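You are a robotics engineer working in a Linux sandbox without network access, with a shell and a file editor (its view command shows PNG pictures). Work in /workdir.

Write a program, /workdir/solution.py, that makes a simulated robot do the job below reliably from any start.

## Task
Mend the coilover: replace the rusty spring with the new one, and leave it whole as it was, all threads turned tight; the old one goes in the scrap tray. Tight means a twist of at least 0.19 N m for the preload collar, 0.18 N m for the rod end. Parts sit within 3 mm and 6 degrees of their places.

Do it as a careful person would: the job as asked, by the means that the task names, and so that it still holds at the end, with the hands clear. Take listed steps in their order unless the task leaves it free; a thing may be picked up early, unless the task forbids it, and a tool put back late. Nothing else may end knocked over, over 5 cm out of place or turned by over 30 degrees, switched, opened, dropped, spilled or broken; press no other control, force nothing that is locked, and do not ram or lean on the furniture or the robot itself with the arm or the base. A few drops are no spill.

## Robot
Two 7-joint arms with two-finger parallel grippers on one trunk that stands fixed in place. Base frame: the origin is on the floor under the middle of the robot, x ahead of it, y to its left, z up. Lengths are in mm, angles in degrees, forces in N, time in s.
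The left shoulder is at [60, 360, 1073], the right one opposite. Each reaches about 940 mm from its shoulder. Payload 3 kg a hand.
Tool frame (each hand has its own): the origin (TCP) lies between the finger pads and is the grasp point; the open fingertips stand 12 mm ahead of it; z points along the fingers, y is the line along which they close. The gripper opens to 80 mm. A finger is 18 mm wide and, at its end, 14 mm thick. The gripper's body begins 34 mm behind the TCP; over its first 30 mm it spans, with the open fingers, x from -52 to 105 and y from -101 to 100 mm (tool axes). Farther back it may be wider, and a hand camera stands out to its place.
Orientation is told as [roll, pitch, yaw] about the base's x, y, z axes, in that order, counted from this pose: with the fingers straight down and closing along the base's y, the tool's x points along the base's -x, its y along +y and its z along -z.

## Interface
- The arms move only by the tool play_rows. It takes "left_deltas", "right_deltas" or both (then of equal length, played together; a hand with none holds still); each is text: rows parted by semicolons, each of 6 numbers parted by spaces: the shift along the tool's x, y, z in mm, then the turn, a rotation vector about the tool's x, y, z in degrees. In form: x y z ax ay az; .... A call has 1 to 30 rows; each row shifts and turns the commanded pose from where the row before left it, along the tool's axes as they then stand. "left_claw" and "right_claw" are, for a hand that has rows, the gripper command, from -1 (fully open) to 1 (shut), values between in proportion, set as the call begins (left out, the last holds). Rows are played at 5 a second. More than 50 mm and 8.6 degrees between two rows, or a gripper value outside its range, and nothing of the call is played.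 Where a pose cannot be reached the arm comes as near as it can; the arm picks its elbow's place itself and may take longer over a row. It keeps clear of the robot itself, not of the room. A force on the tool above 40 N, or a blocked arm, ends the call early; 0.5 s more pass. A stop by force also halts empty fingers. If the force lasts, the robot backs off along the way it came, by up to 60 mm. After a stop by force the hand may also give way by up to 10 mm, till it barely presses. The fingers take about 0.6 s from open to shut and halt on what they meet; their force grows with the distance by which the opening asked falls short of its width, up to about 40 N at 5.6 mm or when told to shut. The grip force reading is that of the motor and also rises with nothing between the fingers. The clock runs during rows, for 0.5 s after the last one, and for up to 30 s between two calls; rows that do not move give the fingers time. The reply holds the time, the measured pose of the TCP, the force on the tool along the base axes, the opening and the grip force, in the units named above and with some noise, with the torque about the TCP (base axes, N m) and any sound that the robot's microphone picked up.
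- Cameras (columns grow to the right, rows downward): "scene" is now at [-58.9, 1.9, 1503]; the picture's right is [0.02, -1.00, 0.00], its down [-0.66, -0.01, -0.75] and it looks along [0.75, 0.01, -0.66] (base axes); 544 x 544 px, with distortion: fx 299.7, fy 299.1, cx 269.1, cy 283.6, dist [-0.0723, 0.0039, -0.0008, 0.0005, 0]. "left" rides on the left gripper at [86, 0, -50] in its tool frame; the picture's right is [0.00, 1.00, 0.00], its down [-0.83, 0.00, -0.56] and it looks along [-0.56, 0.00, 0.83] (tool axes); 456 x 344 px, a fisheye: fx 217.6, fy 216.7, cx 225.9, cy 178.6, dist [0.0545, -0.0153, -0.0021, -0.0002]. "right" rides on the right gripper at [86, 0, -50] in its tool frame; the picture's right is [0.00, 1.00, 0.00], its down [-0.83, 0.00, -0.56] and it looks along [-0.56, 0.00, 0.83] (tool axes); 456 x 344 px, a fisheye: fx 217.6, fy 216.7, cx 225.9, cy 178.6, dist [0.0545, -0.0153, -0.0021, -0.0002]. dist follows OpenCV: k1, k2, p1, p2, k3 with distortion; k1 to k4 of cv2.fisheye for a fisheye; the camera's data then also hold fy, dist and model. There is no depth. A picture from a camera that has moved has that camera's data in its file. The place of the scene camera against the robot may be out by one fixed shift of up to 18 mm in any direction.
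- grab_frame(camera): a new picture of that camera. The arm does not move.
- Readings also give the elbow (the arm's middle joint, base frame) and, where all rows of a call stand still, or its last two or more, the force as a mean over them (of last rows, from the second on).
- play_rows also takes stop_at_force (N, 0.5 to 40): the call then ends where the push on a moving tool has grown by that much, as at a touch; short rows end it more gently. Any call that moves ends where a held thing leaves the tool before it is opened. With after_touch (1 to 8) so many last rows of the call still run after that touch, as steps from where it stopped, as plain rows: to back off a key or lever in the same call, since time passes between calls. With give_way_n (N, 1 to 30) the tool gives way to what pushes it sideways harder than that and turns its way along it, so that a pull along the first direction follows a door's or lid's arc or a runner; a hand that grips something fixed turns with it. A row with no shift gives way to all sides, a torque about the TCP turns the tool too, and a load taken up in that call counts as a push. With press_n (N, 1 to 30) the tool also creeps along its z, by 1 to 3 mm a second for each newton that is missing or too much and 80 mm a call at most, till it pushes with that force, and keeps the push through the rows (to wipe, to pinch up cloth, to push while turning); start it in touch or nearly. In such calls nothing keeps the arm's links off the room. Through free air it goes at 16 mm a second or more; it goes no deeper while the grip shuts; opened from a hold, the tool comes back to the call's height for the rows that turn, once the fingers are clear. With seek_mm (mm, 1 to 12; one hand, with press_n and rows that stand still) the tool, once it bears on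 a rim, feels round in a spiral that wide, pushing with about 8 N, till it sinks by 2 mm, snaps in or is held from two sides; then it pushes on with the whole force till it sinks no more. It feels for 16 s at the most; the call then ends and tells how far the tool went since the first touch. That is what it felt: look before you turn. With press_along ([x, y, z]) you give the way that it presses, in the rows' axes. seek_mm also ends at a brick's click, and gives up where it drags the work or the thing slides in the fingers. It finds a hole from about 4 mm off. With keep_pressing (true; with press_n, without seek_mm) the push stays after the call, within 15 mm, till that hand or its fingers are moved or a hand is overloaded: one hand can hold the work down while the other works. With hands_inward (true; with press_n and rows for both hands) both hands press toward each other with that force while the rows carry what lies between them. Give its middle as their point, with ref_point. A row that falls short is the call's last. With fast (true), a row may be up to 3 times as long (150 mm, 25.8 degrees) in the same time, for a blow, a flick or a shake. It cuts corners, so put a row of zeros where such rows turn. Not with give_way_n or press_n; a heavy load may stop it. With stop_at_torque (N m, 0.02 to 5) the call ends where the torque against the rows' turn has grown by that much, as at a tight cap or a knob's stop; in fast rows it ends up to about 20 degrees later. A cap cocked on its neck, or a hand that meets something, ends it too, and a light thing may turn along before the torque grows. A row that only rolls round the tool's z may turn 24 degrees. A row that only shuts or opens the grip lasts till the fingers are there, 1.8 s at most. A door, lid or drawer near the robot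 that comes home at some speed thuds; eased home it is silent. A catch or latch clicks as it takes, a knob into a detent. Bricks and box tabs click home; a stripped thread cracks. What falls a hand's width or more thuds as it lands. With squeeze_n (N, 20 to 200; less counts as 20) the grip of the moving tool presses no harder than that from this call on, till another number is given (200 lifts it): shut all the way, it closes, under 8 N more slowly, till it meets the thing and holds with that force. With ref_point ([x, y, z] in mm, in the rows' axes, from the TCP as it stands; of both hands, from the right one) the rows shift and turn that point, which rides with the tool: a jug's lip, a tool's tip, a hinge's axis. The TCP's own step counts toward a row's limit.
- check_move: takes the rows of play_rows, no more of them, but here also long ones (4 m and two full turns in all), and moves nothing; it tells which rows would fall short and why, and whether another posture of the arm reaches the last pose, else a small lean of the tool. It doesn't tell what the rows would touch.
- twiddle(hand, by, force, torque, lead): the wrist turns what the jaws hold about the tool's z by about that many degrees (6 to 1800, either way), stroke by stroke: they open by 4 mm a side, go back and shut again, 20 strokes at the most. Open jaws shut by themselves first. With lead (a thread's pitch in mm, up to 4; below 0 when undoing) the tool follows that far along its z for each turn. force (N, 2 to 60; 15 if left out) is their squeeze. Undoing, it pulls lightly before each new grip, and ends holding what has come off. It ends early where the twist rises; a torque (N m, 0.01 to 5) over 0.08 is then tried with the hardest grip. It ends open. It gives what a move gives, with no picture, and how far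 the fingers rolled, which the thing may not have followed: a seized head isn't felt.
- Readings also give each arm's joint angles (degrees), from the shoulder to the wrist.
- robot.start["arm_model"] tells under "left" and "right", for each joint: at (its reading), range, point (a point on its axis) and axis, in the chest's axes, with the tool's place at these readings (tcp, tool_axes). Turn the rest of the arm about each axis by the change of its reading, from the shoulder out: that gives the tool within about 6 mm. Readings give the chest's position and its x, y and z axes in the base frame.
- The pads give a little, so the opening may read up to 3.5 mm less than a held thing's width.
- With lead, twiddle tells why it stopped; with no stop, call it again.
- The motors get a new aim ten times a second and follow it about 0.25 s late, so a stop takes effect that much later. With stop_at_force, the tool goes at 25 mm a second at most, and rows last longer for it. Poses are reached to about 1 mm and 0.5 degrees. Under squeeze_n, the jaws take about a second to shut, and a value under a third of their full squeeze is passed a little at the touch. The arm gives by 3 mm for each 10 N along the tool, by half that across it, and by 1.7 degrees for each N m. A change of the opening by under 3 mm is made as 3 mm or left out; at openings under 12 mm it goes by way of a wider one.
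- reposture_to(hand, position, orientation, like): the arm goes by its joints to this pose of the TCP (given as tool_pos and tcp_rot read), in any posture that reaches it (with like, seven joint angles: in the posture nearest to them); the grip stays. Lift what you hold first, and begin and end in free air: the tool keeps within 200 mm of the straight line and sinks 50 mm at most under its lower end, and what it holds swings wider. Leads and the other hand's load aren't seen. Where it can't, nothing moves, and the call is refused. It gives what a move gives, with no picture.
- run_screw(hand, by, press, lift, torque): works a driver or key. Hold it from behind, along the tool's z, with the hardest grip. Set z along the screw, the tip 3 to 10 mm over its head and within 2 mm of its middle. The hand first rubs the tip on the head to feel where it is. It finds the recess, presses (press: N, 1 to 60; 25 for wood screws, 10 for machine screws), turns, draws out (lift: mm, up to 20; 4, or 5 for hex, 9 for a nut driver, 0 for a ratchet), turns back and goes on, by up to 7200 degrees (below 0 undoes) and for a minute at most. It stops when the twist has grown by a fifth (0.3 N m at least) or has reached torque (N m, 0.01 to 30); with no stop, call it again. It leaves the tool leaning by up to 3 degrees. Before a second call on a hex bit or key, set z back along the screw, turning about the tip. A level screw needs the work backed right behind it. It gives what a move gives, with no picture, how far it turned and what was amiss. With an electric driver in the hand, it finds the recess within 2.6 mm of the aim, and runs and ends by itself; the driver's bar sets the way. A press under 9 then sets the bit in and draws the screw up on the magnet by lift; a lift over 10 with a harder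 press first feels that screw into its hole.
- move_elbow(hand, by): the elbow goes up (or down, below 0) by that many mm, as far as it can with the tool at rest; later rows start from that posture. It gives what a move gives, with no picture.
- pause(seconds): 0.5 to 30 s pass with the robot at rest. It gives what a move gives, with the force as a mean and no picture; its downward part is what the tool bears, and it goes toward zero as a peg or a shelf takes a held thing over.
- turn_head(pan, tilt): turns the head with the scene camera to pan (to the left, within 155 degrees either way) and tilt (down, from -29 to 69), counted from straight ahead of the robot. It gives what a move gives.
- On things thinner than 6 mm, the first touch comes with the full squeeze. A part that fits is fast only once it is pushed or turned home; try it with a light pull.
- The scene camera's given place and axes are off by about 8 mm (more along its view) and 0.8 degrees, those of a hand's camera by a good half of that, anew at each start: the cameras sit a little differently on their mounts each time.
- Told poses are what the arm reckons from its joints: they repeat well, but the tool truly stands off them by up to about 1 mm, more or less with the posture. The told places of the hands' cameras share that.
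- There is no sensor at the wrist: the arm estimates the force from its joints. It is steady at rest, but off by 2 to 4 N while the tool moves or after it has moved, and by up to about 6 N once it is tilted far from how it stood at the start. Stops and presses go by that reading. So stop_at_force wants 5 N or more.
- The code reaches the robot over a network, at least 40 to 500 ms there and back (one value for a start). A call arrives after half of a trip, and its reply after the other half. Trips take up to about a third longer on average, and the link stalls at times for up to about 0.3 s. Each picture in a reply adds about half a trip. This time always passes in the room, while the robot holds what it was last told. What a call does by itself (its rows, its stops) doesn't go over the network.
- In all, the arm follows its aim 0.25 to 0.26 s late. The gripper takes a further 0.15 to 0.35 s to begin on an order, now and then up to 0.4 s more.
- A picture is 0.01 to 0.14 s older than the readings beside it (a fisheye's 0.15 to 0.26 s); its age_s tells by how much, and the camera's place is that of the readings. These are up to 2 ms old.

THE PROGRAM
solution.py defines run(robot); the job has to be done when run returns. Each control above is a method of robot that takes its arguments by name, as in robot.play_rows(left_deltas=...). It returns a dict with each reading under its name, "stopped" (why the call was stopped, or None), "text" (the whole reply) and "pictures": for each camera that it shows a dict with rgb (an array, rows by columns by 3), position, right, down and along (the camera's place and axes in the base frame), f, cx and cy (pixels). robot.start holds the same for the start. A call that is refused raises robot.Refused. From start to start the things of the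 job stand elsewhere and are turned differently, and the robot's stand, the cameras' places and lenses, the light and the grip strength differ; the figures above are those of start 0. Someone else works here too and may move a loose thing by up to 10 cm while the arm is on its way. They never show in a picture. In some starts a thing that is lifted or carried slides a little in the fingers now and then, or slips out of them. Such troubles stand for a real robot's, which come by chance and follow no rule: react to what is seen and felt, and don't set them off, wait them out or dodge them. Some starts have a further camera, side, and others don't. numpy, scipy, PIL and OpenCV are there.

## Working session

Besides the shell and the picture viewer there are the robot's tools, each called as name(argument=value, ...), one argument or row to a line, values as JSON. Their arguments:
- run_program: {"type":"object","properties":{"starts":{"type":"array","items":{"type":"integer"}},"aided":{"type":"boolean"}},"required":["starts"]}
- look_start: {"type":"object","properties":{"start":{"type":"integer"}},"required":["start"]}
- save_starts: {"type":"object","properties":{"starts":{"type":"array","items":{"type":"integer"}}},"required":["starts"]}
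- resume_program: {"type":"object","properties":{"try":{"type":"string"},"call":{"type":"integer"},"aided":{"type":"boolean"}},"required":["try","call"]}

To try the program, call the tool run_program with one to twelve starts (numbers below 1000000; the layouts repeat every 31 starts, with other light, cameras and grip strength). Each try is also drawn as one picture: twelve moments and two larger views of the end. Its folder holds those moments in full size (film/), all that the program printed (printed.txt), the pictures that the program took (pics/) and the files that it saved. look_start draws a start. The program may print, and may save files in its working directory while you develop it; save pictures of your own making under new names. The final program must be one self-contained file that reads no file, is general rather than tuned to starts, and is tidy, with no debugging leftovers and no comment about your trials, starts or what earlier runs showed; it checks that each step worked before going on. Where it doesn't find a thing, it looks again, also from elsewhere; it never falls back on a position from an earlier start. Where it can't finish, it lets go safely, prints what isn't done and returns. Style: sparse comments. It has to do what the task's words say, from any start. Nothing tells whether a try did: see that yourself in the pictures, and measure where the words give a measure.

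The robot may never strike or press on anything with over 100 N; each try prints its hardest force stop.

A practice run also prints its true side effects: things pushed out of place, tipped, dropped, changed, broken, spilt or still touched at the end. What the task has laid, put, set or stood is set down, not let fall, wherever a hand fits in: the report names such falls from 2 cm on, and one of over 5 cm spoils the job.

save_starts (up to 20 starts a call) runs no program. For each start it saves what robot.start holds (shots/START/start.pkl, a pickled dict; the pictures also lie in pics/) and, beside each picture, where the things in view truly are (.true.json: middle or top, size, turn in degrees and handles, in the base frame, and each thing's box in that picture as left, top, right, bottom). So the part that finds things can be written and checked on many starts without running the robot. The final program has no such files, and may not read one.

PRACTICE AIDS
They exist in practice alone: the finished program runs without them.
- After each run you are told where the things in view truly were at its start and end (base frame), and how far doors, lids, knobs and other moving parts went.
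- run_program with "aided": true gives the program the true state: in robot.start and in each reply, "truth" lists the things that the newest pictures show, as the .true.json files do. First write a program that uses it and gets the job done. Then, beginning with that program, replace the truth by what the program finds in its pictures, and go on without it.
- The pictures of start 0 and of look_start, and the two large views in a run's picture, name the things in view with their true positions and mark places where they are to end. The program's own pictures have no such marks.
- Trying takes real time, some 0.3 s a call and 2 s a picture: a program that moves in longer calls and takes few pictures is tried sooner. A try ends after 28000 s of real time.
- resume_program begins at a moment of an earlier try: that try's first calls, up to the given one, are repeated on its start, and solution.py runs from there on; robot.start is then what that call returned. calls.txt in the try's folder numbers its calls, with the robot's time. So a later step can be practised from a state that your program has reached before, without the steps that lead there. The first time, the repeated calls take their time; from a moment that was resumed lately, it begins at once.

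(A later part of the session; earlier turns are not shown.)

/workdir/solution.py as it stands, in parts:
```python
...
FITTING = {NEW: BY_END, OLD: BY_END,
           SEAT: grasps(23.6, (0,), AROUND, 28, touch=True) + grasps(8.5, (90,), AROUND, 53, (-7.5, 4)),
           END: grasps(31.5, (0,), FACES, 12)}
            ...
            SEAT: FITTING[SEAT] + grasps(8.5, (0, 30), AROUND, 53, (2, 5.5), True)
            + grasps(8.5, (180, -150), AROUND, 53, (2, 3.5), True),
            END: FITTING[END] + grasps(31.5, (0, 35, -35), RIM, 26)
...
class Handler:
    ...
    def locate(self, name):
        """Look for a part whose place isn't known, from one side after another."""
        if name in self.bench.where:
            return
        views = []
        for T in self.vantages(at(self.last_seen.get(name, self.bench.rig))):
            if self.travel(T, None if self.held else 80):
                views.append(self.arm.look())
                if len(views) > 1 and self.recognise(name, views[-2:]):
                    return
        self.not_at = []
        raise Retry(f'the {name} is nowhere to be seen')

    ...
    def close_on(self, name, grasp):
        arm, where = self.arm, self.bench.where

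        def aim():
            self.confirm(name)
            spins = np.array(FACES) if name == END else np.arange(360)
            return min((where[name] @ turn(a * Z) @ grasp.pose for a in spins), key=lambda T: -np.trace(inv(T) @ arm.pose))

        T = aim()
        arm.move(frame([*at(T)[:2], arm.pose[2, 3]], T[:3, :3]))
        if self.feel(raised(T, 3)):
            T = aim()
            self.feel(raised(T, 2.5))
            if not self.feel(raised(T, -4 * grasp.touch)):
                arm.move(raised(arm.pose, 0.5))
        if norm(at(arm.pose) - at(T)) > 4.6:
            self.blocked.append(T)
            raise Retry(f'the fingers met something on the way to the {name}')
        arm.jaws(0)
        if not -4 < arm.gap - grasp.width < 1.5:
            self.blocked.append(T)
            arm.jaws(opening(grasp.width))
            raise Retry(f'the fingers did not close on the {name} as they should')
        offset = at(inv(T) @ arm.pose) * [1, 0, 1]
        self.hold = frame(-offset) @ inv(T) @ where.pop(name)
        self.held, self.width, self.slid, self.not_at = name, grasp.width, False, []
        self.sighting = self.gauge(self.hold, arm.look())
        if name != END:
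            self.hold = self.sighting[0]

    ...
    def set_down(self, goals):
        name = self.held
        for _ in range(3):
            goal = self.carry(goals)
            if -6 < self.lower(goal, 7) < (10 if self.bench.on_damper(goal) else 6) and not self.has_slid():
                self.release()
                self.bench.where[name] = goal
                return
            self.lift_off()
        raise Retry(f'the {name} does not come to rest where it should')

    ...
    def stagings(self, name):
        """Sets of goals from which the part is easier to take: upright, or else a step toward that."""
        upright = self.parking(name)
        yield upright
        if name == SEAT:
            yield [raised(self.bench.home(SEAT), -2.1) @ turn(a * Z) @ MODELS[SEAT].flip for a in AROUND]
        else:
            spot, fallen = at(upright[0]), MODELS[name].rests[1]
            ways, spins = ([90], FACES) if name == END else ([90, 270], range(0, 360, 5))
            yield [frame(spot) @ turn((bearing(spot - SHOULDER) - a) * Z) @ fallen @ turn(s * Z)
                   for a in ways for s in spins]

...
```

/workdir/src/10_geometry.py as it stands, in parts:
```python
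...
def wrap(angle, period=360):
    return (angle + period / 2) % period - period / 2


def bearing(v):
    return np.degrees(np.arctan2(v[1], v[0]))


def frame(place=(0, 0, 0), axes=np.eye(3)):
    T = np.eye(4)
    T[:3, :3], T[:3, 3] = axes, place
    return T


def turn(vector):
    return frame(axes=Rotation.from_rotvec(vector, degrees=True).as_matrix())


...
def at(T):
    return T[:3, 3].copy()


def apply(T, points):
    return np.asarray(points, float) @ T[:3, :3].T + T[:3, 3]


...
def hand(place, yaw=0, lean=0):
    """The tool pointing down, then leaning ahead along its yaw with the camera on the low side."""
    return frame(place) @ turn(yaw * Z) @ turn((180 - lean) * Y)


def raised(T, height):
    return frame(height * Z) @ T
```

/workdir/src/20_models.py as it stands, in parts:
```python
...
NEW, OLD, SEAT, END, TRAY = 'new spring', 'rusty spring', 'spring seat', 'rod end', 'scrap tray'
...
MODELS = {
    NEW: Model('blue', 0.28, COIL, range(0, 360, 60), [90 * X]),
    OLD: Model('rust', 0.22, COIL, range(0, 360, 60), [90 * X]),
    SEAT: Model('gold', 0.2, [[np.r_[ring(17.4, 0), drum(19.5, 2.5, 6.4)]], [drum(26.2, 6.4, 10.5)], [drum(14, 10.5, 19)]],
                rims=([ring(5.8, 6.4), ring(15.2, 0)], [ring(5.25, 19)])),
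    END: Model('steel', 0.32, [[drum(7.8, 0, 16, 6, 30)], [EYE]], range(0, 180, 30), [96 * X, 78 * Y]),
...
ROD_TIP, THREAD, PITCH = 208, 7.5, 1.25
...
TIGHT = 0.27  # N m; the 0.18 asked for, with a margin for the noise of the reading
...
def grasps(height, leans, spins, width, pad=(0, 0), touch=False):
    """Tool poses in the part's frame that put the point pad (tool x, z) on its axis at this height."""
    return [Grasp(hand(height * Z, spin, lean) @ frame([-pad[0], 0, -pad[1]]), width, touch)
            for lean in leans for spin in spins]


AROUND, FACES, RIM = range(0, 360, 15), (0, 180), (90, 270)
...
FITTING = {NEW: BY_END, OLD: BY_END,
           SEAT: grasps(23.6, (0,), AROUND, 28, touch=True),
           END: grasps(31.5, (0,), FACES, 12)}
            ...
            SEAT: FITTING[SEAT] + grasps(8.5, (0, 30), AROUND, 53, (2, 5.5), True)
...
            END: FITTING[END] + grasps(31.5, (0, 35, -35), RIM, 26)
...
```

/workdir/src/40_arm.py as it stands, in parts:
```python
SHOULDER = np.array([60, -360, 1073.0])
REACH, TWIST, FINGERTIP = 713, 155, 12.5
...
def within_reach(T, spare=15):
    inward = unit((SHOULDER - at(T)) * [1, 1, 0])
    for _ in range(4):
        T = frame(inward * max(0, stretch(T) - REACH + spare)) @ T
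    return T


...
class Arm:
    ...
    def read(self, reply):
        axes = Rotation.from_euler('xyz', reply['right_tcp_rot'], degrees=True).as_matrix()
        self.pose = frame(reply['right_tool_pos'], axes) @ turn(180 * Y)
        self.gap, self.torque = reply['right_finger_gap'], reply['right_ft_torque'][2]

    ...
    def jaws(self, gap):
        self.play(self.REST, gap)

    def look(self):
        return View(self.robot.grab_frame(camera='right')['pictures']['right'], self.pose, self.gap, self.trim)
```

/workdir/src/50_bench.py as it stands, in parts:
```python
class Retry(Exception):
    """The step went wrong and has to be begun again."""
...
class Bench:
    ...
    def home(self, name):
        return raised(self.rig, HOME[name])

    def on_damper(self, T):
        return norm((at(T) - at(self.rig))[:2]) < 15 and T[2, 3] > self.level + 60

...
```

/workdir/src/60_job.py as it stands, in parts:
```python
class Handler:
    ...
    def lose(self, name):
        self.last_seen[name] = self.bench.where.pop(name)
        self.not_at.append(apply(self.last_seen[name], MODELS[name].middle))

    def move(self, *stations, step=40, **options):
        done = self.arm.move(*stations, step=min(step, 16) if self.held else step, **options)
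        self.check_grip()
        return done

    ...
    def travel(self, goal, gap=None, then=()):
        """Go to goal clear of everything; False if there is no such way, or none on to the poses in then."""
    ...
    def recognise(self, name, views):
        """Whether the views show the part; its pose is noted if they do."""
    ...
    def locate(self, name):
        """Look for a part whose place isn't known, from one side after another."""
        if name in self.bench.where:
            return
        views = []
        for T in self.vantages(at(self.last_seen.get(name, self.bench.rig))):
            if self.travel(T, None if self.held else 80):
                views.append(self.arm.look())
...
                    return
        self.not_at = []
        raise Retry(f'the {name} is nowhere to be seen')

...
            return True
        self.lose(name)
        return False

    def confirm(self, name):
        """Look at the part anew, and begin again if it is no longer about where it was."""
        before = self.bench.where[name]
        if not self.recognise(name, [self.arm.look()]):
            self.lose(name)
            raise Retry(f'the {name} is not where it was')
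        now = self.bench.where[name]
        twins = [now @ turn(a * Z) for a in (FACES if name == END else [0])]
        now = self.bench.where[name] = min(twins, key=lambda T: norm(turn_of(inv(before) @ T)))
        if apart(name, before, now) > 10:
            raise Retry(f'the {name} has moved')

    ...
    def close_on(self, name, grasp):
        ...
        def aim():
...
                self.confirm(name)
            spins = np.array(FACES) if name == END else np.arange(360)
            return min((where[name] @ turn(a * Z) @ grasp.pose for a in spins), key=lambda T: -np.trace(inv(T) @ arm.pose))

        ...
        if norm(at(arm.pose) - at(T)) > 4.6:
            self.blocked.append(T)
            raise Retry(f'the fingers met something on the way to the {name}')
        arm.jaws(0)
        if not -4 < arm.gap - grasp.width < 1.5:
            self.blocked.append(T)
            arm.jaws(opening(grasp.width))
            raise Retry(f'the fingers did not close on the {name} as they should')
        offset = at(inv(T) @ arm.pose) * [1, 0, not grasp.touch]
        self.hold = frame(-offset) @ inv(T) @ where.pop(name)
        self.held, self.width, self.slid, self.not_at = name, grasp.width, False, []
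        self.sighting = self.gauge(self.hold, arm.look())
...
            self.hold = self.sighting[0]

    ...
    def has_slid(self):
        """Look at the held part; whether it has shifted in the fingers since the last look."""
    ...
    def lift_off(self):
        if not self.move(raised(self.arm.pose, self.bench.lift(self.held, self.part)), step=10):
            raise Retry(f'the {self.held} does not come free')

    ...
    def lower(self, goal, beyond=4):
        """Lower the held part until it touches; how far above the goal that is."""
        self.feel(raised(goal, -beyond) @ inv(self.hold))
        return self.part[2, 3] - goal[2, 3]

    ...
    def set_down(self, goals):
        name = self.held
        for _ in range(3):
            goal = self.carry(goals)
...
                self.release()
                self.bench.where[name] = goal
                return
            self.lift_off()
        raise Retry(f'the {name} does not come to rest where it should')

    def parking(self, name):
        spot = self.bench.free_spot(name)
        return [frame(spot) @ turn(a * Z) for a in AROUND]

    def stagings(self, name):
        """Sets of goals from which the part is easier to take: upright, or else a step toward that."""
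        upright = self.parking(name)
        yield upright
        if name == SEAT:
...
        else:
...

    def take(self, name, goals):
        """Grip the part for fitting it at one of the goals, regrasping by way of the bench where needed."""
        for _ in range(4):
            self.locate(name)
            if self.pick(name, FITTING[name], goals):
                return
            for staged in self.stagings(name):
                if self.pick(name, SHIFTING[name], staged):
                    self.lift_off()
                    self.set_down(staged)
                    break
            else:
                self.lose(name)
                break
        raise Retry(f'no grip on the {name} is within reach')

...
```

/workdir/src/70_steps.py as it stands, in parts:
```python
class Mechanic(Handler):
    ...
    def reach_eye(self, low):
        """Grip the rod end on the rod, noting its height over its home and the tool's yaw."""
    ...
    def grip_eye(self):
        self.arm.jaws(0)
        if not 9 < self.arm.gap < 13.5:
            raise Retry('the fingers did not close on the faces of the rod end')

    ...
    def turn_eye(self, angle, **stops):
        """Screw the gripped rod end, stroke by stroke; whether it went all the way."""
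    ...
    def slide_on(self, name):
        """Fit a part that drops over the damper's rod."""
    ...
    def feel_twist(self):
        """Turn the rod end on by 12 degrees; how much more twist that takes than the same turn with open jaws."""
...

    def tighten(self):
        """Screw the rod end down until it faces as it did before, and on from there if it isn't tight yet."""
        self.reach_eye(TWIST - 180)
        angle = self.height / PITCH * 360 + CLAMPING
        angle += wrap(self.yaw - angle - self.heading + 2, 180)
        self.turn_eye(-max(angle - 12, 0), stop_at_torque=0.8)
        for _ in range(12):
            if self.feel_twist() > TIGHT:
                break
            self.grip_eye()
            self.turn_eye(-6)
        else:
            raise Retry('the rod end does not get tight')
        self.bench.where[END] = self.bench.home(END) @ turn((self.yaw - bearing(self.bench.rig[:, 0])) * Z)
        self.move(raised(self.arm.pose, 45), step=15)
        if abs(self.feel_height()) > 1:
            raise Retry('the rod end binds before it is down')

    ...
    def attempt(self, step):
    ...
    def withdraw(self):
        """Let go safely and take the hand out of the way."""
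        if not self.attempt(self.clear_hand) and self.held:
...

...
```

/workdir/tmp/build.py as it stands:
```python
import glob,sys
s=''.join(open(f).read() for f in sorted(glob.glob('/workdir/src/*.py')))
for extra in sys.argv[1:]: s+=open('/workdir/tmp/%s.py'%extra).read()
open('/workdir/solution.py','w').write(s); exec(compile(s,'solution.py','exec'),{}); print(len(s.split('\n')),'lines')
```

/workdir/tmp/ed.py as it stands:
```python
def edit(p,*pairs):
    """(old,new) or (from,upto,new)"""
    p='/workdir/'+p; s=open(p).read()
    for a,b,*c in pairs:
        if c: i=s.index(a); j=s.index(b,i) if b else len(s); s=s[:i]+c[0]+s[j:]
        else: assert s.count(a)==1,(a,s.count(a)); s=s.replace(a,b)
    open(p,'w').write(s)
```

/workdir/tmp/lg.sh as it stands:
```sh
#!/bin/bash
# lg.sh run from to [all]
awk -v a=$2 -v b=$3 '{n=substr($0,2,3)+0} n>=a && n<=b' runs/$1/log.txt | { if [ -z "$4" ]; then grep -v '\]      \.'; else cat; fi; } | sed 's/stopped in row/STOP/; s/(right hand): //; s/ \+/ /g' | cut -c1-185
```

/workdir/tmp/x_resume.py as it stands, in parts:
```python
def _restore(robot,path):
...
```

View /workdir/tmp/m.png

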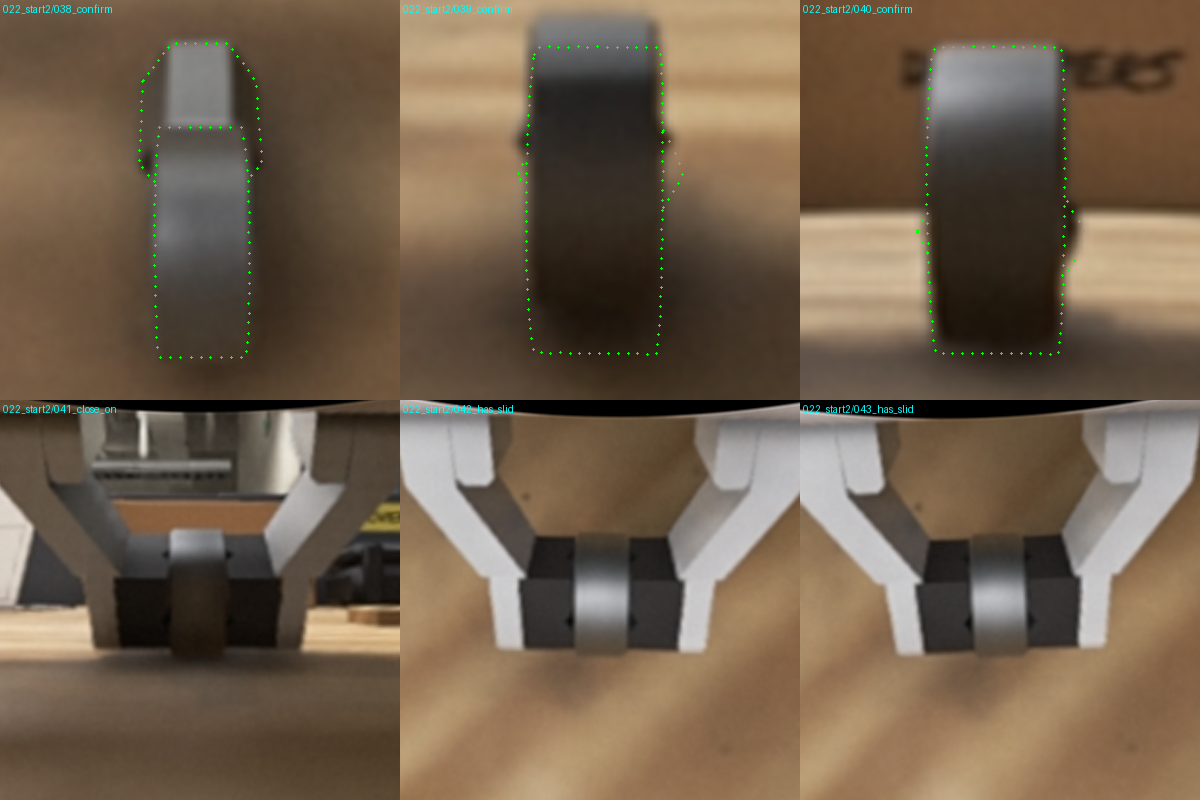

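```bash
cd /workdir; python3 - <<'E'
exec(open('tmp/ed.py').read())
edit('src/20_models.py',
("touch=True) + grasps(8.5, (90,), AROUND, 53, (-7.5, 4)),","touch=True),"),
("+ grasps(8.5, (180, -150), AROUND, 53, (2, 3.5), True),","+ grasps(8.5, (180, -150), AROUND, 53, (2, 3.5), True) + grasps(8.5, (90,), AROUND, 53, (-7.5, 4)),"))
edit('src/60_job.py',
("""                if len(views) > 1 and self.recognise(name, views[-2:]):
                    return
""","""                if len(views) > 1 and self.recognise(name, views[-2:]) and self.bears_out(name):
                    return
"""),
("    def confirm(self","    def confirm(self",'''    def bears_out(self, name):
        """Whether a small part still shows when seen from close above."""
        place = apply(self.bench.where[name], MODELS[name].middle)
        above = within_reach(hand(place + 80 * Z, bearing(place - SHOULDER)) @ frame(-20 * X))
        if name not in (SEAT, END) or not self.travel(above) or self.recognise(name, [self.arm.look()]):
            return True
        self.lose(name)
        return False

'''),
("""            self.confirm(name)
            spins =""","""            if name != END or arm.pose[2, 0] > -0.3:  # a level camera cannot tell how far off so small a part is
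                self.confirm(name)
            spins ="""),
("* [1, 0, 1]\n","* [1, 0, not grasp.touch]\n"),
("        if name != END:\n            self.hold","        if name in (NEW, OLD):\n            self.hold"),
("(10 if self.bench.on_damper(goal) else 6)","(20 if self.bench.on_damper(goal) else 12)"),
("""            yield [raised(self.bench.home(SEAT), -2.1) @ turn(a * Z) @ MODELS[SEAT].flip for a in AROUND]
""","""            for way in (np.eye(4), MODELS[SEAT].flip):
                yield [self.bench.home(SEAT) @ turn(a * Z) @ way for a in AROUND]
"""),
("            spot, fallen = at","    def take(","""            spot, spins = at(upright[0]), FACES if name == END else range(0, 360, 5)
            ends = [np.eye(4)] if name == END else [np.eye(4), MODELS[name].flip]
            yield [frame(spot) @ turn((bearing(SHOULDER - spot) - bearing(rest[:, 2])) * Z) @ rest @ end @ turn(s * Z)
                   for rest in MODELS[name].rests[1:] for end in ends for s in spins]

"""))
E
python3 tmp/t3.py e | tail -5; python3 tmp/t3.py n | tail -3
cat > tmp/x_lab.py <<'E'

def _run(robot):
    m=_restore(robot,'/workdir/runs/016_start2/state_180.pk'); arm=m.arm
    m.bench.where.pop(SEAT); m.last_seen[SEAT]=frame([700,-330,740]); arm.move(raised(arm.pose,100))
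    m.attempt(lambda:m.slide_on(SEAT))
    if not m.attempt(lambda:m.take(END,m.parking(END))): return
    m.lift_off(); T=hand([720,-300,790],80)@turn(25*X); arm.move(raised(arm.pose,30),T); m.last_seen[END]=m.part; m.held=None; arm.jaws(80); arm.move(raised(T,60))
    m.attempt(m.refit_end); m.withdraw()
E
python3 tmp/build.py dev x_resume x_lab
```

```text
78 [ 560. -300.] 0:46/-46>32/32 45:46/-37>32/32 90:32/-1>46/-41 135:32/24>46/-41 180:32/32>46/-41 225:32/24>46/-41 270:32/-1>46/-41 315:46/-37>32/32
78 [ 680. -320.] 0:32/-32>46/-41 45:S 90:32/-1>46/-41 135:32/24>46/-41 180:32/32>46/-41 225:32/24>46/-41 270:32/-1>46/-41 315:46/-37>32/32
78 [ 800. -320.] 0:S 45:S 90:32/-1>46/-41 135:32/24>46/-41 180:32/32>46/-41 225:32/24>46/-41 270:32/-1>46/-41 315:S
78 [ 900. -300.] 0:None 45:None 90:None 135:32/24>46/-41 180:32/32>46/-41 225:32/24>46/-41 270:None 315:None
staged [(180, '34/34>62/-40'), (180, '34/34>62/-40'), (180, '32/32>46/-41'), (180, '32/32>46/-41')]
90 [ 800. -320.] 0:0/0>90/90 45:S 90:0/0>90/90 135:F33/24>57/57 180:F33/33>57/57 225:0/-0>90/90 270:F33/-2>57/57 315:0/-0>90/90
90 [ 900. -300.] 0:S 45:None 90:None 135:F33/24>57/57 180:F33/33>57/57 225:40/31>50/-38 270:None 315:S
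staged [(180, '33/33>57/57'), (180, '33/33>57/57'), (0, '0/-0>90/90'), (0, '0/-0>90/90')]
1375 lines
```

resume_program(
  try="020_start2",
  call=224,
  aided=true,
)

```text
start 2: the program ran to its end; ended at 674 s after 241 calls; force stops 0; side effects: none; picture: runs/023_start2/film.png
truly, at the start (base frame, mm): damper middle [808.0, -130.0, 850.0], turned -90.0 degrees; spring guide middle [808.0, -130.0, 822.0], turned -89.0 degrees; bump stop middle [808.0, -130.0, 893.0], turned -90.0 degrees; spring middle [652.0, -166.0, 793.0], turned -59.0 degrees; top spring seat middle [808.0, -130.0, 929.0], turned -90.0 degrees; preload collar middle [808.0, -130.0, 810.0], turned -90.0 degrees; rod end middle [808.0, -130.0, 960.0], turned -90.0 degrees; rusty spring middle [808.0, -130.0, 872.0], turned -90.0 degrees; scrap top [822.0, 85.0, 744.0], turned -90.0 degrees
truly, at the end (base frame, mm): damper middle [808.0, -131.0, 850.0], turned -93.0 degrees; spring guide middle [808.0, -130.0, 822.0], turned -93.0 degrees; bump stop middle [808.0, -130.0, 894.0], turned -93.0 degrees; spring middle [809.0, -130.0, 872.0], turned -58.0 degrees; top spring seat middle [808.0, -130.0, 929.0], turned -44.0 degrees; preload collar middle [808.0, -131.0, 809.0], turned -93.0 degrees; rod end middle [808.0, -131.0, 960.0], turned 11.0 degrees; rusty spring middle [813.0, 67.0, 797.0], turned -102.0 degrees; scrap top [822.0, 85.0, 744.0], turned -90.0 degrees
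Held up: the rod end has moved.
```

```bash
cd /workdir; tmp/lg.sh 023_start2 40 250 | grep -v ' look \|gauge\|free_spot' | cut -c1-130
```

```text
[ 42 388] check: right hand would fall short: row 9, 10, 11, 12 (row 9: joint 5 at its end (1 is at the shoulder); short by 0.0 mm
[ 43 388] check: right hand would fall short: row 9, 10, 11, 12 (row 9: joint 5 at its end (1 is at the shoulder); short by 0.0 mm
[ 47 397] has_slid False hold [0.9 0. 4.3] [ 807.1 -129.1 966. ] yaw 105 tilt 0 ERR [-0.9 -0.1 0. ] (yaw -44 tilt 0)
[ 48 400] lower 14.4
[ 49 400] has_slid True hold [-10.7 -0.5 9.2] [ 811. -127. 954.7] yaw 105 tilt 7 ERR [ 3. 1. 11.7] (yaw -44 tilt 1)
[ 51 402] check: right hand would fall short: row 2 (row 2: joint 5, 7 at its end (1 is at the shoulder); short by 3.0 mm and 8.0 
[ 52 402] check: right hand would fall short: row 2 (row 2: joint 5, 7 at its end (1 is at the shoulder); short by 3.0 mm and 8.0 
[ 55 403] has_slid False hold [-10.7 -0.5 9.2] [ 806.9 -129.7 966.6] yaw 105 tilt 0 ERR [ 3.9 1.3 10.6] (yaw -44 tilt 7)
[ 56 405] lower 34.7
[ 58 406] check: right hand would fall short: row 2 (row 2: joint 5 at its end (1 is at the shoulder); short by 2.0 mm and 7.0 deg
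[ 59 406] check: right hand would fall short: row 2 (row 2: joint 5 at its end (1 is at the shoulder); short by 2.0 mm and 7.0 deg
[ 62 408] has_slid True hold [-2.1 -0.1 6.3] [ 802.7 -131. 958.1] yaw 105 tilt 4 ERR [-0.3 0. 3.1] (yaw -44 tilt 6)
[ 63 408] check: right hand would fall short: row 2 (row 2: joint 5 at its end (1 is at the shoulder); short by 5.0 mm and 8.0 deg
[ 64 408] check: right hand would fall short: row 2 (row 2: joint 5 at its end (1 is at the shoulder); short by 5.0 mm and 8.0 deg
[ 67 410] has_slid False hold [-2.1 -0.1 6.3] [ 807.1 -130. 966.9] yaw 105 tilt 0 ERR [0.1 0. 2.9] (yaw -44 tilt 10)
[ 68 413] lower 18.1
[ 69 413] has_slid False hold [-2.1 -0.1 6.3] [ 807.6 -129.4 947. ] yaw 105 tilt 0 ERR [-0.4 0.6 3. ] (yaw -44 tilt 10)
[ 73 422] close_on spring seat grasp [ 0. 0. 23.6] lean 0 twist -45
[ 74 422] on_axis spring seat q 0.32 [ 808.1 -129.2 930.8] yaw 111 tilt 0 ERR [ 0.1 -0.2 -0.2] (yaw -44 tilt 4)
[ 77 426] on_axis spring seat q 0.35 [ 808.1 -128.2 930.1] yaw 109 tilt 0 ERR [ 0.1 0.8 -0.9] (yaw -44 tilt 4)
[ 85 434] has_slid False hold [-0. 0. 23.6] [ 807.6 -128.9 966.7] yaw 120 tilt 0 ERR [ 0.6 0.1 -1.3] (yaw -43 tilt 0)
[ 87 439] lower -0.5
[ 90 442] on_axis spring seat q 0.42 [ 807. -129.5 928.6] yaw 123 tilt 0 ERR [-1. 0.5 -0.4] (yaw -43 tilt 0)
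[ 90 442] =====STEP <lambda>
[ 93 447] close_on rod end grasp [ 0. 0. 31.5] lean 0 twist -47
[ 94 447] match rod end q 0.06 [ 679.6 -322.1 760.4] yaw -6 tilt 0 ERR [24.6 -2.1 9.4] (yaw -179 tilt 78)
[ 94 447] on_bench rod end q 0.48 [ 655.2 -319.5 750.1] yaw -180 tilt 78 ERR [ 0.2 0.5 -0.9] (yaw -179 tilt 78)
[ 94 447] >>> Held up: the rod end has moved.
[ 98 453] close_on rod end grasp [ 2.2 0. 33.1] lean 32 twist -46
[109 472] has_slid False hold [-21.9 0. 24.8] [ 690.4 -310.1 785.5] yaw -30 tilt 0 ERR [-0.6 0.9 -0.5] (yaw 150 tilt 0)
[110 474] lower 0.8
[111 474] has_slid False hold [-21.9 0. 24.8] [ 690.6 -310.5 761.3] yaw -30 tilt 0 ERR [-0.4 0.5 0.3] (yaw 150 tilt 0)
[115 480] close_on rod end grasp [ 0. 0. 31.5] lean 0 twist -78
[116 480] match rod end q 0.53 [ 691.3 -310.4 760.4] yaw -31 tilt 0 ERR [ 0.3 0.6 -0.6] (yaw 150 tilt 0)
[119 485] match rod end q 0.41 [ 691. -310.7 760.5] yaw -33 tilt 0 ERR [ 0. 0.3 -0.5] (yaw 150 tilt 0)
[127 499] =====STEP refit_end
[133 506] on_bench rod end q 0.63 [ 728.2 -299.5 761. ] yaw -95 tilt 0 ERR [-0.8 1.5 0. ] (yaw -98 tilt 0)
[137 513] match rod end q 0.67 [ 728. -299.8 761. ] yaw -97 tilt 0 ERR [-1. 1.2 0. ] (yaw -98 tilt 0)
[139 516] close_on rod end grasp [ 0. 0. 31.5] lean 0 twist 35
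[140 516] match rod end q 0.53 [ 727.8 -299.9 761.1] yaw -96 tilt 0 ERR [-1.2 1.1 0.1] (yaw -98 tilt 0)
[143 521] match rod end q 0.53 [ 727.8 -300.2 761.1] yaw -98 tilt 0 ERR [-1.2 0.8 0.1] (yaw -98 tilt 0)
[151 534] has_slid False hold [-0.2 -0. 31.4] [ 806.8 -128.4 978.3] yaw 165 tilt 0 ERR [-0.2 0.6 -0.7] (yaw 165 tilt 1)
[154 538] lower 0.5
[155 538] has_slid False hold [-0.2 -0. 31.4] [ 806.5 -129.8 967.8] yaw 165 tilt 0 ERR [-0.5 0.2 -0.2] (yaw 165 tilt 0)
[161 544] is_caught True
[167 554] feel_height 7.6
[170 557] on_axis rod end q 0.53 [ 807.3 -130.5 967.6] yaw 86 tilt 0 ERR [-0.7 0.5 0.6] (yaw 85 tilt 0)
[232 661] feel_twist 1.02 yaw -5 h -0.26
[237 668] feel_height 0.1
[237 668] =====STEP clear_hand
[239 671] =====STEP <lambda>
[241 674] END cpu 9
```

```bash
cd /workdir; tmp/lg.sh 023_start2 153 182 all | grep -v ' look \|gauge\|free_spot' | cut -c1-150; tmp/lg.sh 023_start2 212 237 all | cut -c1-170
```

```text
[153 536] . [807.7, -130.2, 982.9] [0.0, 0.1, -15.3] F [0.5, 1.0, -0.3] Tz 0.04 gap 11.1 q [ 32 57 -32 49 27 80 23]
[154 538] . [806.3, -129.7, 977.8] [-0.1, -0.2, -15.3] F [1.2, -0.1, -0.7] Tz 0.01 gap 11.1 q [ 33 56 -32 52 27 78 23] STOP 4 the force on the tool ch
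[154 538] lower 0.5
[155 538] has_slid False hold [-0.2 -0. 31.4] [ 806.5 -129.8 967.8] yaw 165 tilt 0 ERR [-0.5 0.2 -0.2] (yaw 165 tilt 0)
[156 539] . [806.4, -129.8, 977.8] [0.0, -0.2, -15.2] F [1.1, -0.2, 1.0] Tz 0.01 gap 11.1 q [ 33 56 -32 51 27 78 23]
[157 541] . [806.9, -129.5, 977.3] [0.3, 0.1, -94.8] F [0.9, 0.2, 3.8] Tz 0.07 gap 11.1 q [ 36 58 -40 51 34 79 101]
[159 542] . [806.7, -130.3, 980.6] [0.1, 0.2, -94.7] F [0.3, -0.4, -7.8] Tz -0.04 gap 11.1 q [ 36 58 -40 51 34 80 101]
[161 544] . [806.8, -130.2, 977.3] [0.4, 0.2, -94.7] F [1.4, -0.2, 1.1] Tz 0.05 gap 11.1 q [ 36 58 -40 52 34 79 100]
[161 544] is_caught True
[162 545] . [806.7, -130.5, 975.8] [-0.1, 0.1, -94.7] F [0.0, 1.0, 1.2] Tz 0.05 gap 44.0 q [ 36 59 -40 50 34 80 101]
[163 547] . [806.6, -130.1, 1015.9] [-0.1, 0.1, -94.7] F [0.8, -0.4, -0.4] Tz -0.03 gap 44.0 q [ 34 58 -39 44 33 85 102]
[165 551] . [807.0, -129.6, 1012.7] [-0.4, 0.0, 17.0] F [0.1, -0.6, -0.1] Tz -0.06 gap 0.0 q [ 30 55 -27 46 22 83 -7]
[166 553] . [807.0, -129.3, 1001.2] [0.0, -0.1, 17.0] F [-0.3, 0.0, 0.6] Tz -0.05 gap 0.0 q [ 30 55 -27 48 22 81 -7] STOP 6 the force on the tool chan
[167 554] . [806.8, -129.2, 1021.1] [0.0, -0.1, 17.0] F [0.7, -0.3, -0.2] Tz -0.1 gap 0.0 q [ 29 55 -27 44 22 84 -6]
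[167 554] feel_height 7.6
[169 557] . [806.7, -129.2, 1017.5] [0.1, 0.0, 85.4] F [0.0, 0.2, 0.6] Tz -0.27 gap 40.0 q [ 24 54 -16 45 13 83 -72]
[170 557] on_axis rod end q 0.53 [ 807.3 -130.5 967.6] yaw 86 tilt 0 ERR [-0.7 0.5 0.6] (yaw 85 tilt 0)
[171 559] . [806.8, -129.2, 1007.7] [0.0, 0.0, 86.2] F [0.2, -0.3, 0.3] Tz -0.28 gap 40.0 q [ 25 54 -16 47 13 81 -73]
[172 561] . [807.4, -129.8, 976.9] [0.1, 0.1, 86.7] F [1.4, 0.0, 1.1] Tz 0.01 gap 40.0 q [ 25 54 -16 51 13 77 -74]
[173 563] . [807.6, -129.9, 977.1] [0.0, 0.0, 86.6] F [2.0, -0.1, 1.2] Tz 0.0 gap 11.1 q [ 25 54 -16 51 13 77 -74]
[174 565] . [807.1, -130.2, 976.5] [0.3, -0.1, -94.8] F [0.4, -2.2, -0.1] Tz -0.03 gap 11.1 q [ 37 59 -41 51 34 80 100]
[175 566] . [807.2, -129.1, 976.4] [-0.3, 0.3, -94.6] F [0.6, 0.6, 0.0] Tz -0.04 gap 40.0 q [ 36 59 -40 49 35 81 100]
[176 568] . [807.2, -129.2, 976.5] [0.2, 0.0, 85.6] F [0.1, -1.5, -0.7] Tz -0.02 gap 40.0 q [ 25 54 -16 51 13 77 -73]
[177 570] . [807.3, -129.1, 976.4] [0.2, 0.0, 85.3] F [0.7, -0.3, -0.1] Tz 0.0 gap 11.1 q [ 25 54 -16 51 13 77 -73]
[178 572] . [806.9, -128.4, 976.0] [0.2, -0.3, -94.8] F [0.1, -1.9, 0.1] Tz -0.15 gap 11.1 q [ 36 59 -40 50 34 80 101]
[179 573] . [807.5, -130.2, 975.8] [-0.5, 0.3, -94.7] F [0.1, 0.3, 0.5] Tz -0.05 gap 40.0 q [ 35 59 -40 49 34 81 101]
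[180 576] . [807.4, -131.1, 975.4] [0.6, -0.3, 85.8] F [1.2, 0.8, 0.4] Tz 0.08 gap 40.0 q [ 25 54 -16 50 14 77 -74]
[181 577] . [807.5, -130.4, 975.8] [0.5, -0.4, 85.5] F [1.5, 0.8, 0.1] Tz 0.07 gap 11.1 q [ 25 54 -16 50 14 77 -73]
[182 579] . [808.0, -130.1, 975.1] [-0.2, 0.3, -94.6] F [1.6, -0.7, -0.4] Tz 0.06 gap 11.1 q [ 36 60 -42 50 36 80 100]
[212 634] . [806.5, -129.9, 971.4] [-0.2, 0.4, 85.4] F [-0.1, 0.3, -0.2] Tz -0.16 gap 40.0 q [ 26 54 -17 53 14 75 -73]
[213 635] . [806.8, -130.0, 971.2] [0.2, 0.5, 85.1] F [1.4, -1.1, -0.3] Tz -0.17 gap 11.1 q [ 26 54 -17 51 14 76 -73]
[214 637] . [807.3, -129.1, 970.3] [-0.1, 0.1, -95.0] F [0.1, 1.2, 0.0] Tz -0.05 gap 11.1 q [ 37 60 -42 50 36 80 100]
[215 639] . [806.5, -130.1, 970.5] [0.0, -0.4, -95.0] F [-0.1, 0.4, -1.3] Tz -0.08 gap 40.0 q [ 37 60 -42 51 35 80 100]
[216 641] . [806.2, -129.5, 969.8] [0.0, 0.2, 85.4] F [-0.1, 0.1, -0.8] Tz -0.01 gap 40.0 q [ 27 54 -19 52 16 76 -74]
[217 642] . [806.1, -129.9, 970.4] [-0.2, 0.2, 85.2] F [0.3, 0.6, 0.1] Tz -0.08 gap 11.1 q [ 27 54 -19 53 16 75 -74]
[218 645] . [806.3, -129.7, 969.9] [0.2, -0.1, -94.1] F [2.2, 1.0, 0.4] Tz 0.56 gap 11.1 q [ 37 59 -40 52 34 79 100]
[219 646] . [806.5, -130.0, 969.8] [-0.2, -0.1, -95.5] F [0.3, -0.2, 0.0] Tz 0.14 gap 40.0 q [ 36 59 -40 51 34 80 101]
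[220 648] . [806.7, -129.9, 969.6] [0.2, 0.3, 85.0] F [0.3, 0.7, 0.5] Tz -0.17 gap 40.0 q [ 27 54 -19 52 16 76 -73]
[221 650] . [807.2, -130.0, 969.9] [0.1, 0.2, 84.9] F [1.1, 0.1, 0.7] Tz 0.04 gap 11.1 q [ 27 54 -19 52 16 76 -73]
[222 652] . [807.3, -129.7, 969.8] [-0.2, 0.2, 7.5] F [0.0, 0.2, -0.1] Tz 0.56 gap 12.5 q [ 30 56 -27 51 22 77 2] STOP 5 the torque grew by the amount asked; the commande
[223 653] . [807.4, -129.7, 969.8] [-0.2, 0.3, 5.1] F [0.5, -0.6, -1.3] Tz 0.81 gap 13.0 q [ 31 56 -27 51 23 78 4]
[224 654] . [807.3, -129.6, 969.8] [-0.2, 0.3, 2.1] F [0.3, -0.4, 0.4] Tz 0.87 gap 13.9 q [ 31 56 -28 51 23 78 7]
[225 654] . [807.1, -129.6, 969.8] [-0.2, 0.4, -1.0] F [-0.8, -0.5, -0.3] Tz 0.91 gap 14.6 q [ 31 56 -28 50 23 78 10]
[226 655] . [807.1, -129.7, 969.7] [-0.1, 0.2, -3.9] F [-3.3, -1.1, 0.3] Tz 1.09 gap 15.0 q [ 31 56 -28 51 24 77 13]
[227 657] . [807.1, -129.7, 969.7] [-0.1, 0.2, -5.5] F [0.2, 0.1, 0.4] Tz 0.08 gap 40.0 q [ 31 56 -28 51 24 77 14]
[228 658] . [807.1, -129.9, 969.6] [-0.1, 0.2, 6.4] F [0.5, -0.4, -0.3] Tz -0.09 gap 40.0 q [ 30 56 -26 51 22 77 3]
[229 658] . [807.0, -129.6, 970.2] [-0.1, 0.2, 3.6] F [1.2, 0.4, -0.8] Tz -0.12 gap 40.0 q [ 30 56 -27 51 22 77 6]
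[230 659] . [807.0, -129.7, 970.1] [-0.1, 0.2, 0.7] F [-0.2, -0.3, -0.9] Tz -0.1 gap 40.0 q [ 31 56 -27 51 23 77 9]
[231 660] . [807.1, -129.8, 970.2] [-0.1, 0.2, -2.6] F [-0.6, -0.6, -0.6] Tz -0.11 gap 40.0 q [ 31 56 -27 51 23 77 12]
[232 661] . [807.1, -129.9, 970.2] [-0.1, 0.2, -5.4] F [-0.2, 0.4, -0.9] Tz -0.05 gap 40.0 q [ 31 56 -28 51 23 77 14]
[232 661] feel_twist 1.02 yaw -5 h -0.26
[233 663] . [807.3, -129.6, 1014.3] [-0.1, 0.2, -5.4] F [-0.6, 0.7, -0.3] Tz 0.03 gap 40.0 q [ 29 56 -27 44 22 84 16]
[235 665] . [807.0, -129.1, 1013.9] [-0.2, -0.1, 17.1] F [-0.2, 0.3, 0.1] Tz -0.01 gap 0.0 q [ 28 55 -24 46 19 82 -6]
[236 667] . [806.8, -128.7, 993.7] [-0.2, -0.1, 17.1] F [-0.4, 0.3, 0.3] Tz -0.01 gap 0.0 q [ 29 54 -24 49 19 79 -6] STOP 9 the force on the tool changed by as much as wa
[237 668] . [806.6, -128.6, 1013.4] [-0.2, -0.1, 17.0] F [0.9, 0.0, -0.2] Tz -0.07 gap 0.0 q [ 28 55 -24 46 19 82 -6]
[237 668] feel_height 0.1
[237 668] =====STEP clear_hand
```

```bash
cd /workdir; python3 - <<'E'
exec(open('tmp/ed.py').read())
edit('src/60_job.py',
("""            if -6 < self.lower(goal, 7) < (20 if self.bench.on_damper(goal) else 12) and not self.has_slid():
""","""            short = self.lower(goal, 7)
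            if short < 20 if self.bench.on_damper(goal) else -6 < short < 12 and not self.has_slid():
"""))
edit('src/70_steps.py',
("    def tighten(self","        else:\n            raise Retry('the rod end does not get tight')",'''    def tighten(self):
        """Screw the rod end down by half turns that end facing as it did before, and by less once it begins to bite."""
        self.reach_eye(TWIST - 180)
        angle = (self.height - 0.4) / PITCH * 360
        angle += wrap(self.yaw - angle - self.heading + 2, 180)
        for _ in range(12):
            self.turn_eye(-max(angle - 12, 0), stop_at_torque=0.8)
            twist = self.feel_twist()
            if twist > TIGHT:
                break
            angle = 18 if twist > 0.12 else 180
            self.grip_eye()
"""[:-3]'''.replace('"""[:-3]','')))
E
sed -n '/def tighten/,/def refit/p' src/70_steps.py
cat > tmp/x_lab.py <<'E'

def _run(robot):
    m=_restore(robot,'/workdir/runs/016_start2/state_180.pk'); arm=m.arm
    m.bench.where.pop(SEAT); m.last_seen[SEAT]=frame([700,-330,740]); arm.move(raised(arm.pose,100))
    m.attempt(lambda:m.slide_on(SEAT))
    if not m.attempt(lambda:m.take(END,m.parking(END))): return
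    m.lift_off(); T=hand([720,-300,815],120)@turn(48*X); arm.move(raised(arm.pose,30),T); m.last_seen[END]=m.part; m.held=None; arm.jaws(50); arm.move(raised(T,60))
    m.attempt(m.refit_end); m.withdraw()
E
python3 tmp/build.py dev x_resume x_lab
```

```text
    def tighten(self):
        """Screw the rod end down by half turns that end facing as it did before, and by less once it begins to bite."""
        self.reach_eye(TWIST - 180)
        angle = (self.height - 0.4) / PITCH * 360
        angle += wrap(self.yaw - angle - self.heading + 2, 180)
        for _ in range(12):
            self.turn_eye(-max(angle - 12, 0), stop_at_torque=0.8)
            twist = self.feel_twist()
            if twist > TIGHT:
                break
            angle = 18 if twist > 0.12 else 180
            self.grip_eye()
        else:
            raise Retry('the rod end does not get tight')
        self.bench.where[END] = self.bench.home(END) @ turn((self.yaw - bearing(self.bench.rig[:, 0])) * Z)
        self.move(raised(self.arm.pose, 45), step=15)
        if abs(self.feel_height()) > 1:
            raise Retry('the rod end binds before it is down')

    def refit_end(self):
1377 lines
```

resume_program(
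  try="020_start2",
  call=224,
  aided=true,
)

```text
start 2: the program ran to its end; ended at 768 s after 388 calls; force stops 0; side effects: none; picture: runs/024_start2/film.png
truly, at the start (base frame, mm): damper middle [808.0, -130.0, 850.0], turned -90.0 degrees; spring guide middle [808.0, -130.0, 822.0], turned -89.0 degrees; bump stop middle [808.0, -130.0, 893.0], turned -90.0 degrees; spring middle [652.0, -166.0, 793.0], turned -59.0 degrees; top spring seat middle [808.0, -130.0, 929.0], turned -90.0 degrees; preload collar middle [808.0, -130.0, 810.0], turned -90.0 degrees; rod end middle [808.0, -130.0, 960.0], turned -90.0 degrees; rusty spring middle [808.0, -130.0, 872.0], turned -90.0 degrees; scrap top [822.0, 85.0, 744.0], turned -90.0 degrees
truly, at the end (base frame, mm): damper middle [808.0, -131.0, 850.0], turned -93.0 degrees; spring guide middle [807.0, -130.0, 822.0], turned -93.0 degrees; bump stop middle [808.0, -131.0, 893.0], turned -89.0 degrees; spring middle [808.0, -130.0, 872.0], turned -54.0 degrees; top spring seat middle [808.0, -131.0, 926.0], turned 161.0 degrees; preload collar middle [808.0, -131.0, 810.0], turned -93.0 degrees; rod end middle [808.0, -131.0, 960.0], turned -19.0 degrees; rusty spring middle [813.0, 67.0, 797.0], turned -102.0 degrees; scrap top [822.0, 85.0, 744.0], turned -90.0 degrees
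Held up: the spring seat cannot be brought to its place as it is held.
Held up: the spring seat cannot be brought to its place as it is held.
Held up: the spring seat cannot be brought to its place as it is held.
Held up: the spring seat cannot be brought to its place as it is held.
Held up: the spring seat cannot be brought to its place as it is held.
Held up: the spring seat cannot be brought to its place as it is held.
Held up: the spring seat cannot be brought to its place as it is held.
Held up: the spring seat cannot be brought to its place as it is held.
Held up: the fingers met something on the way to the rod end.
Held up: the rod end has moved.
```

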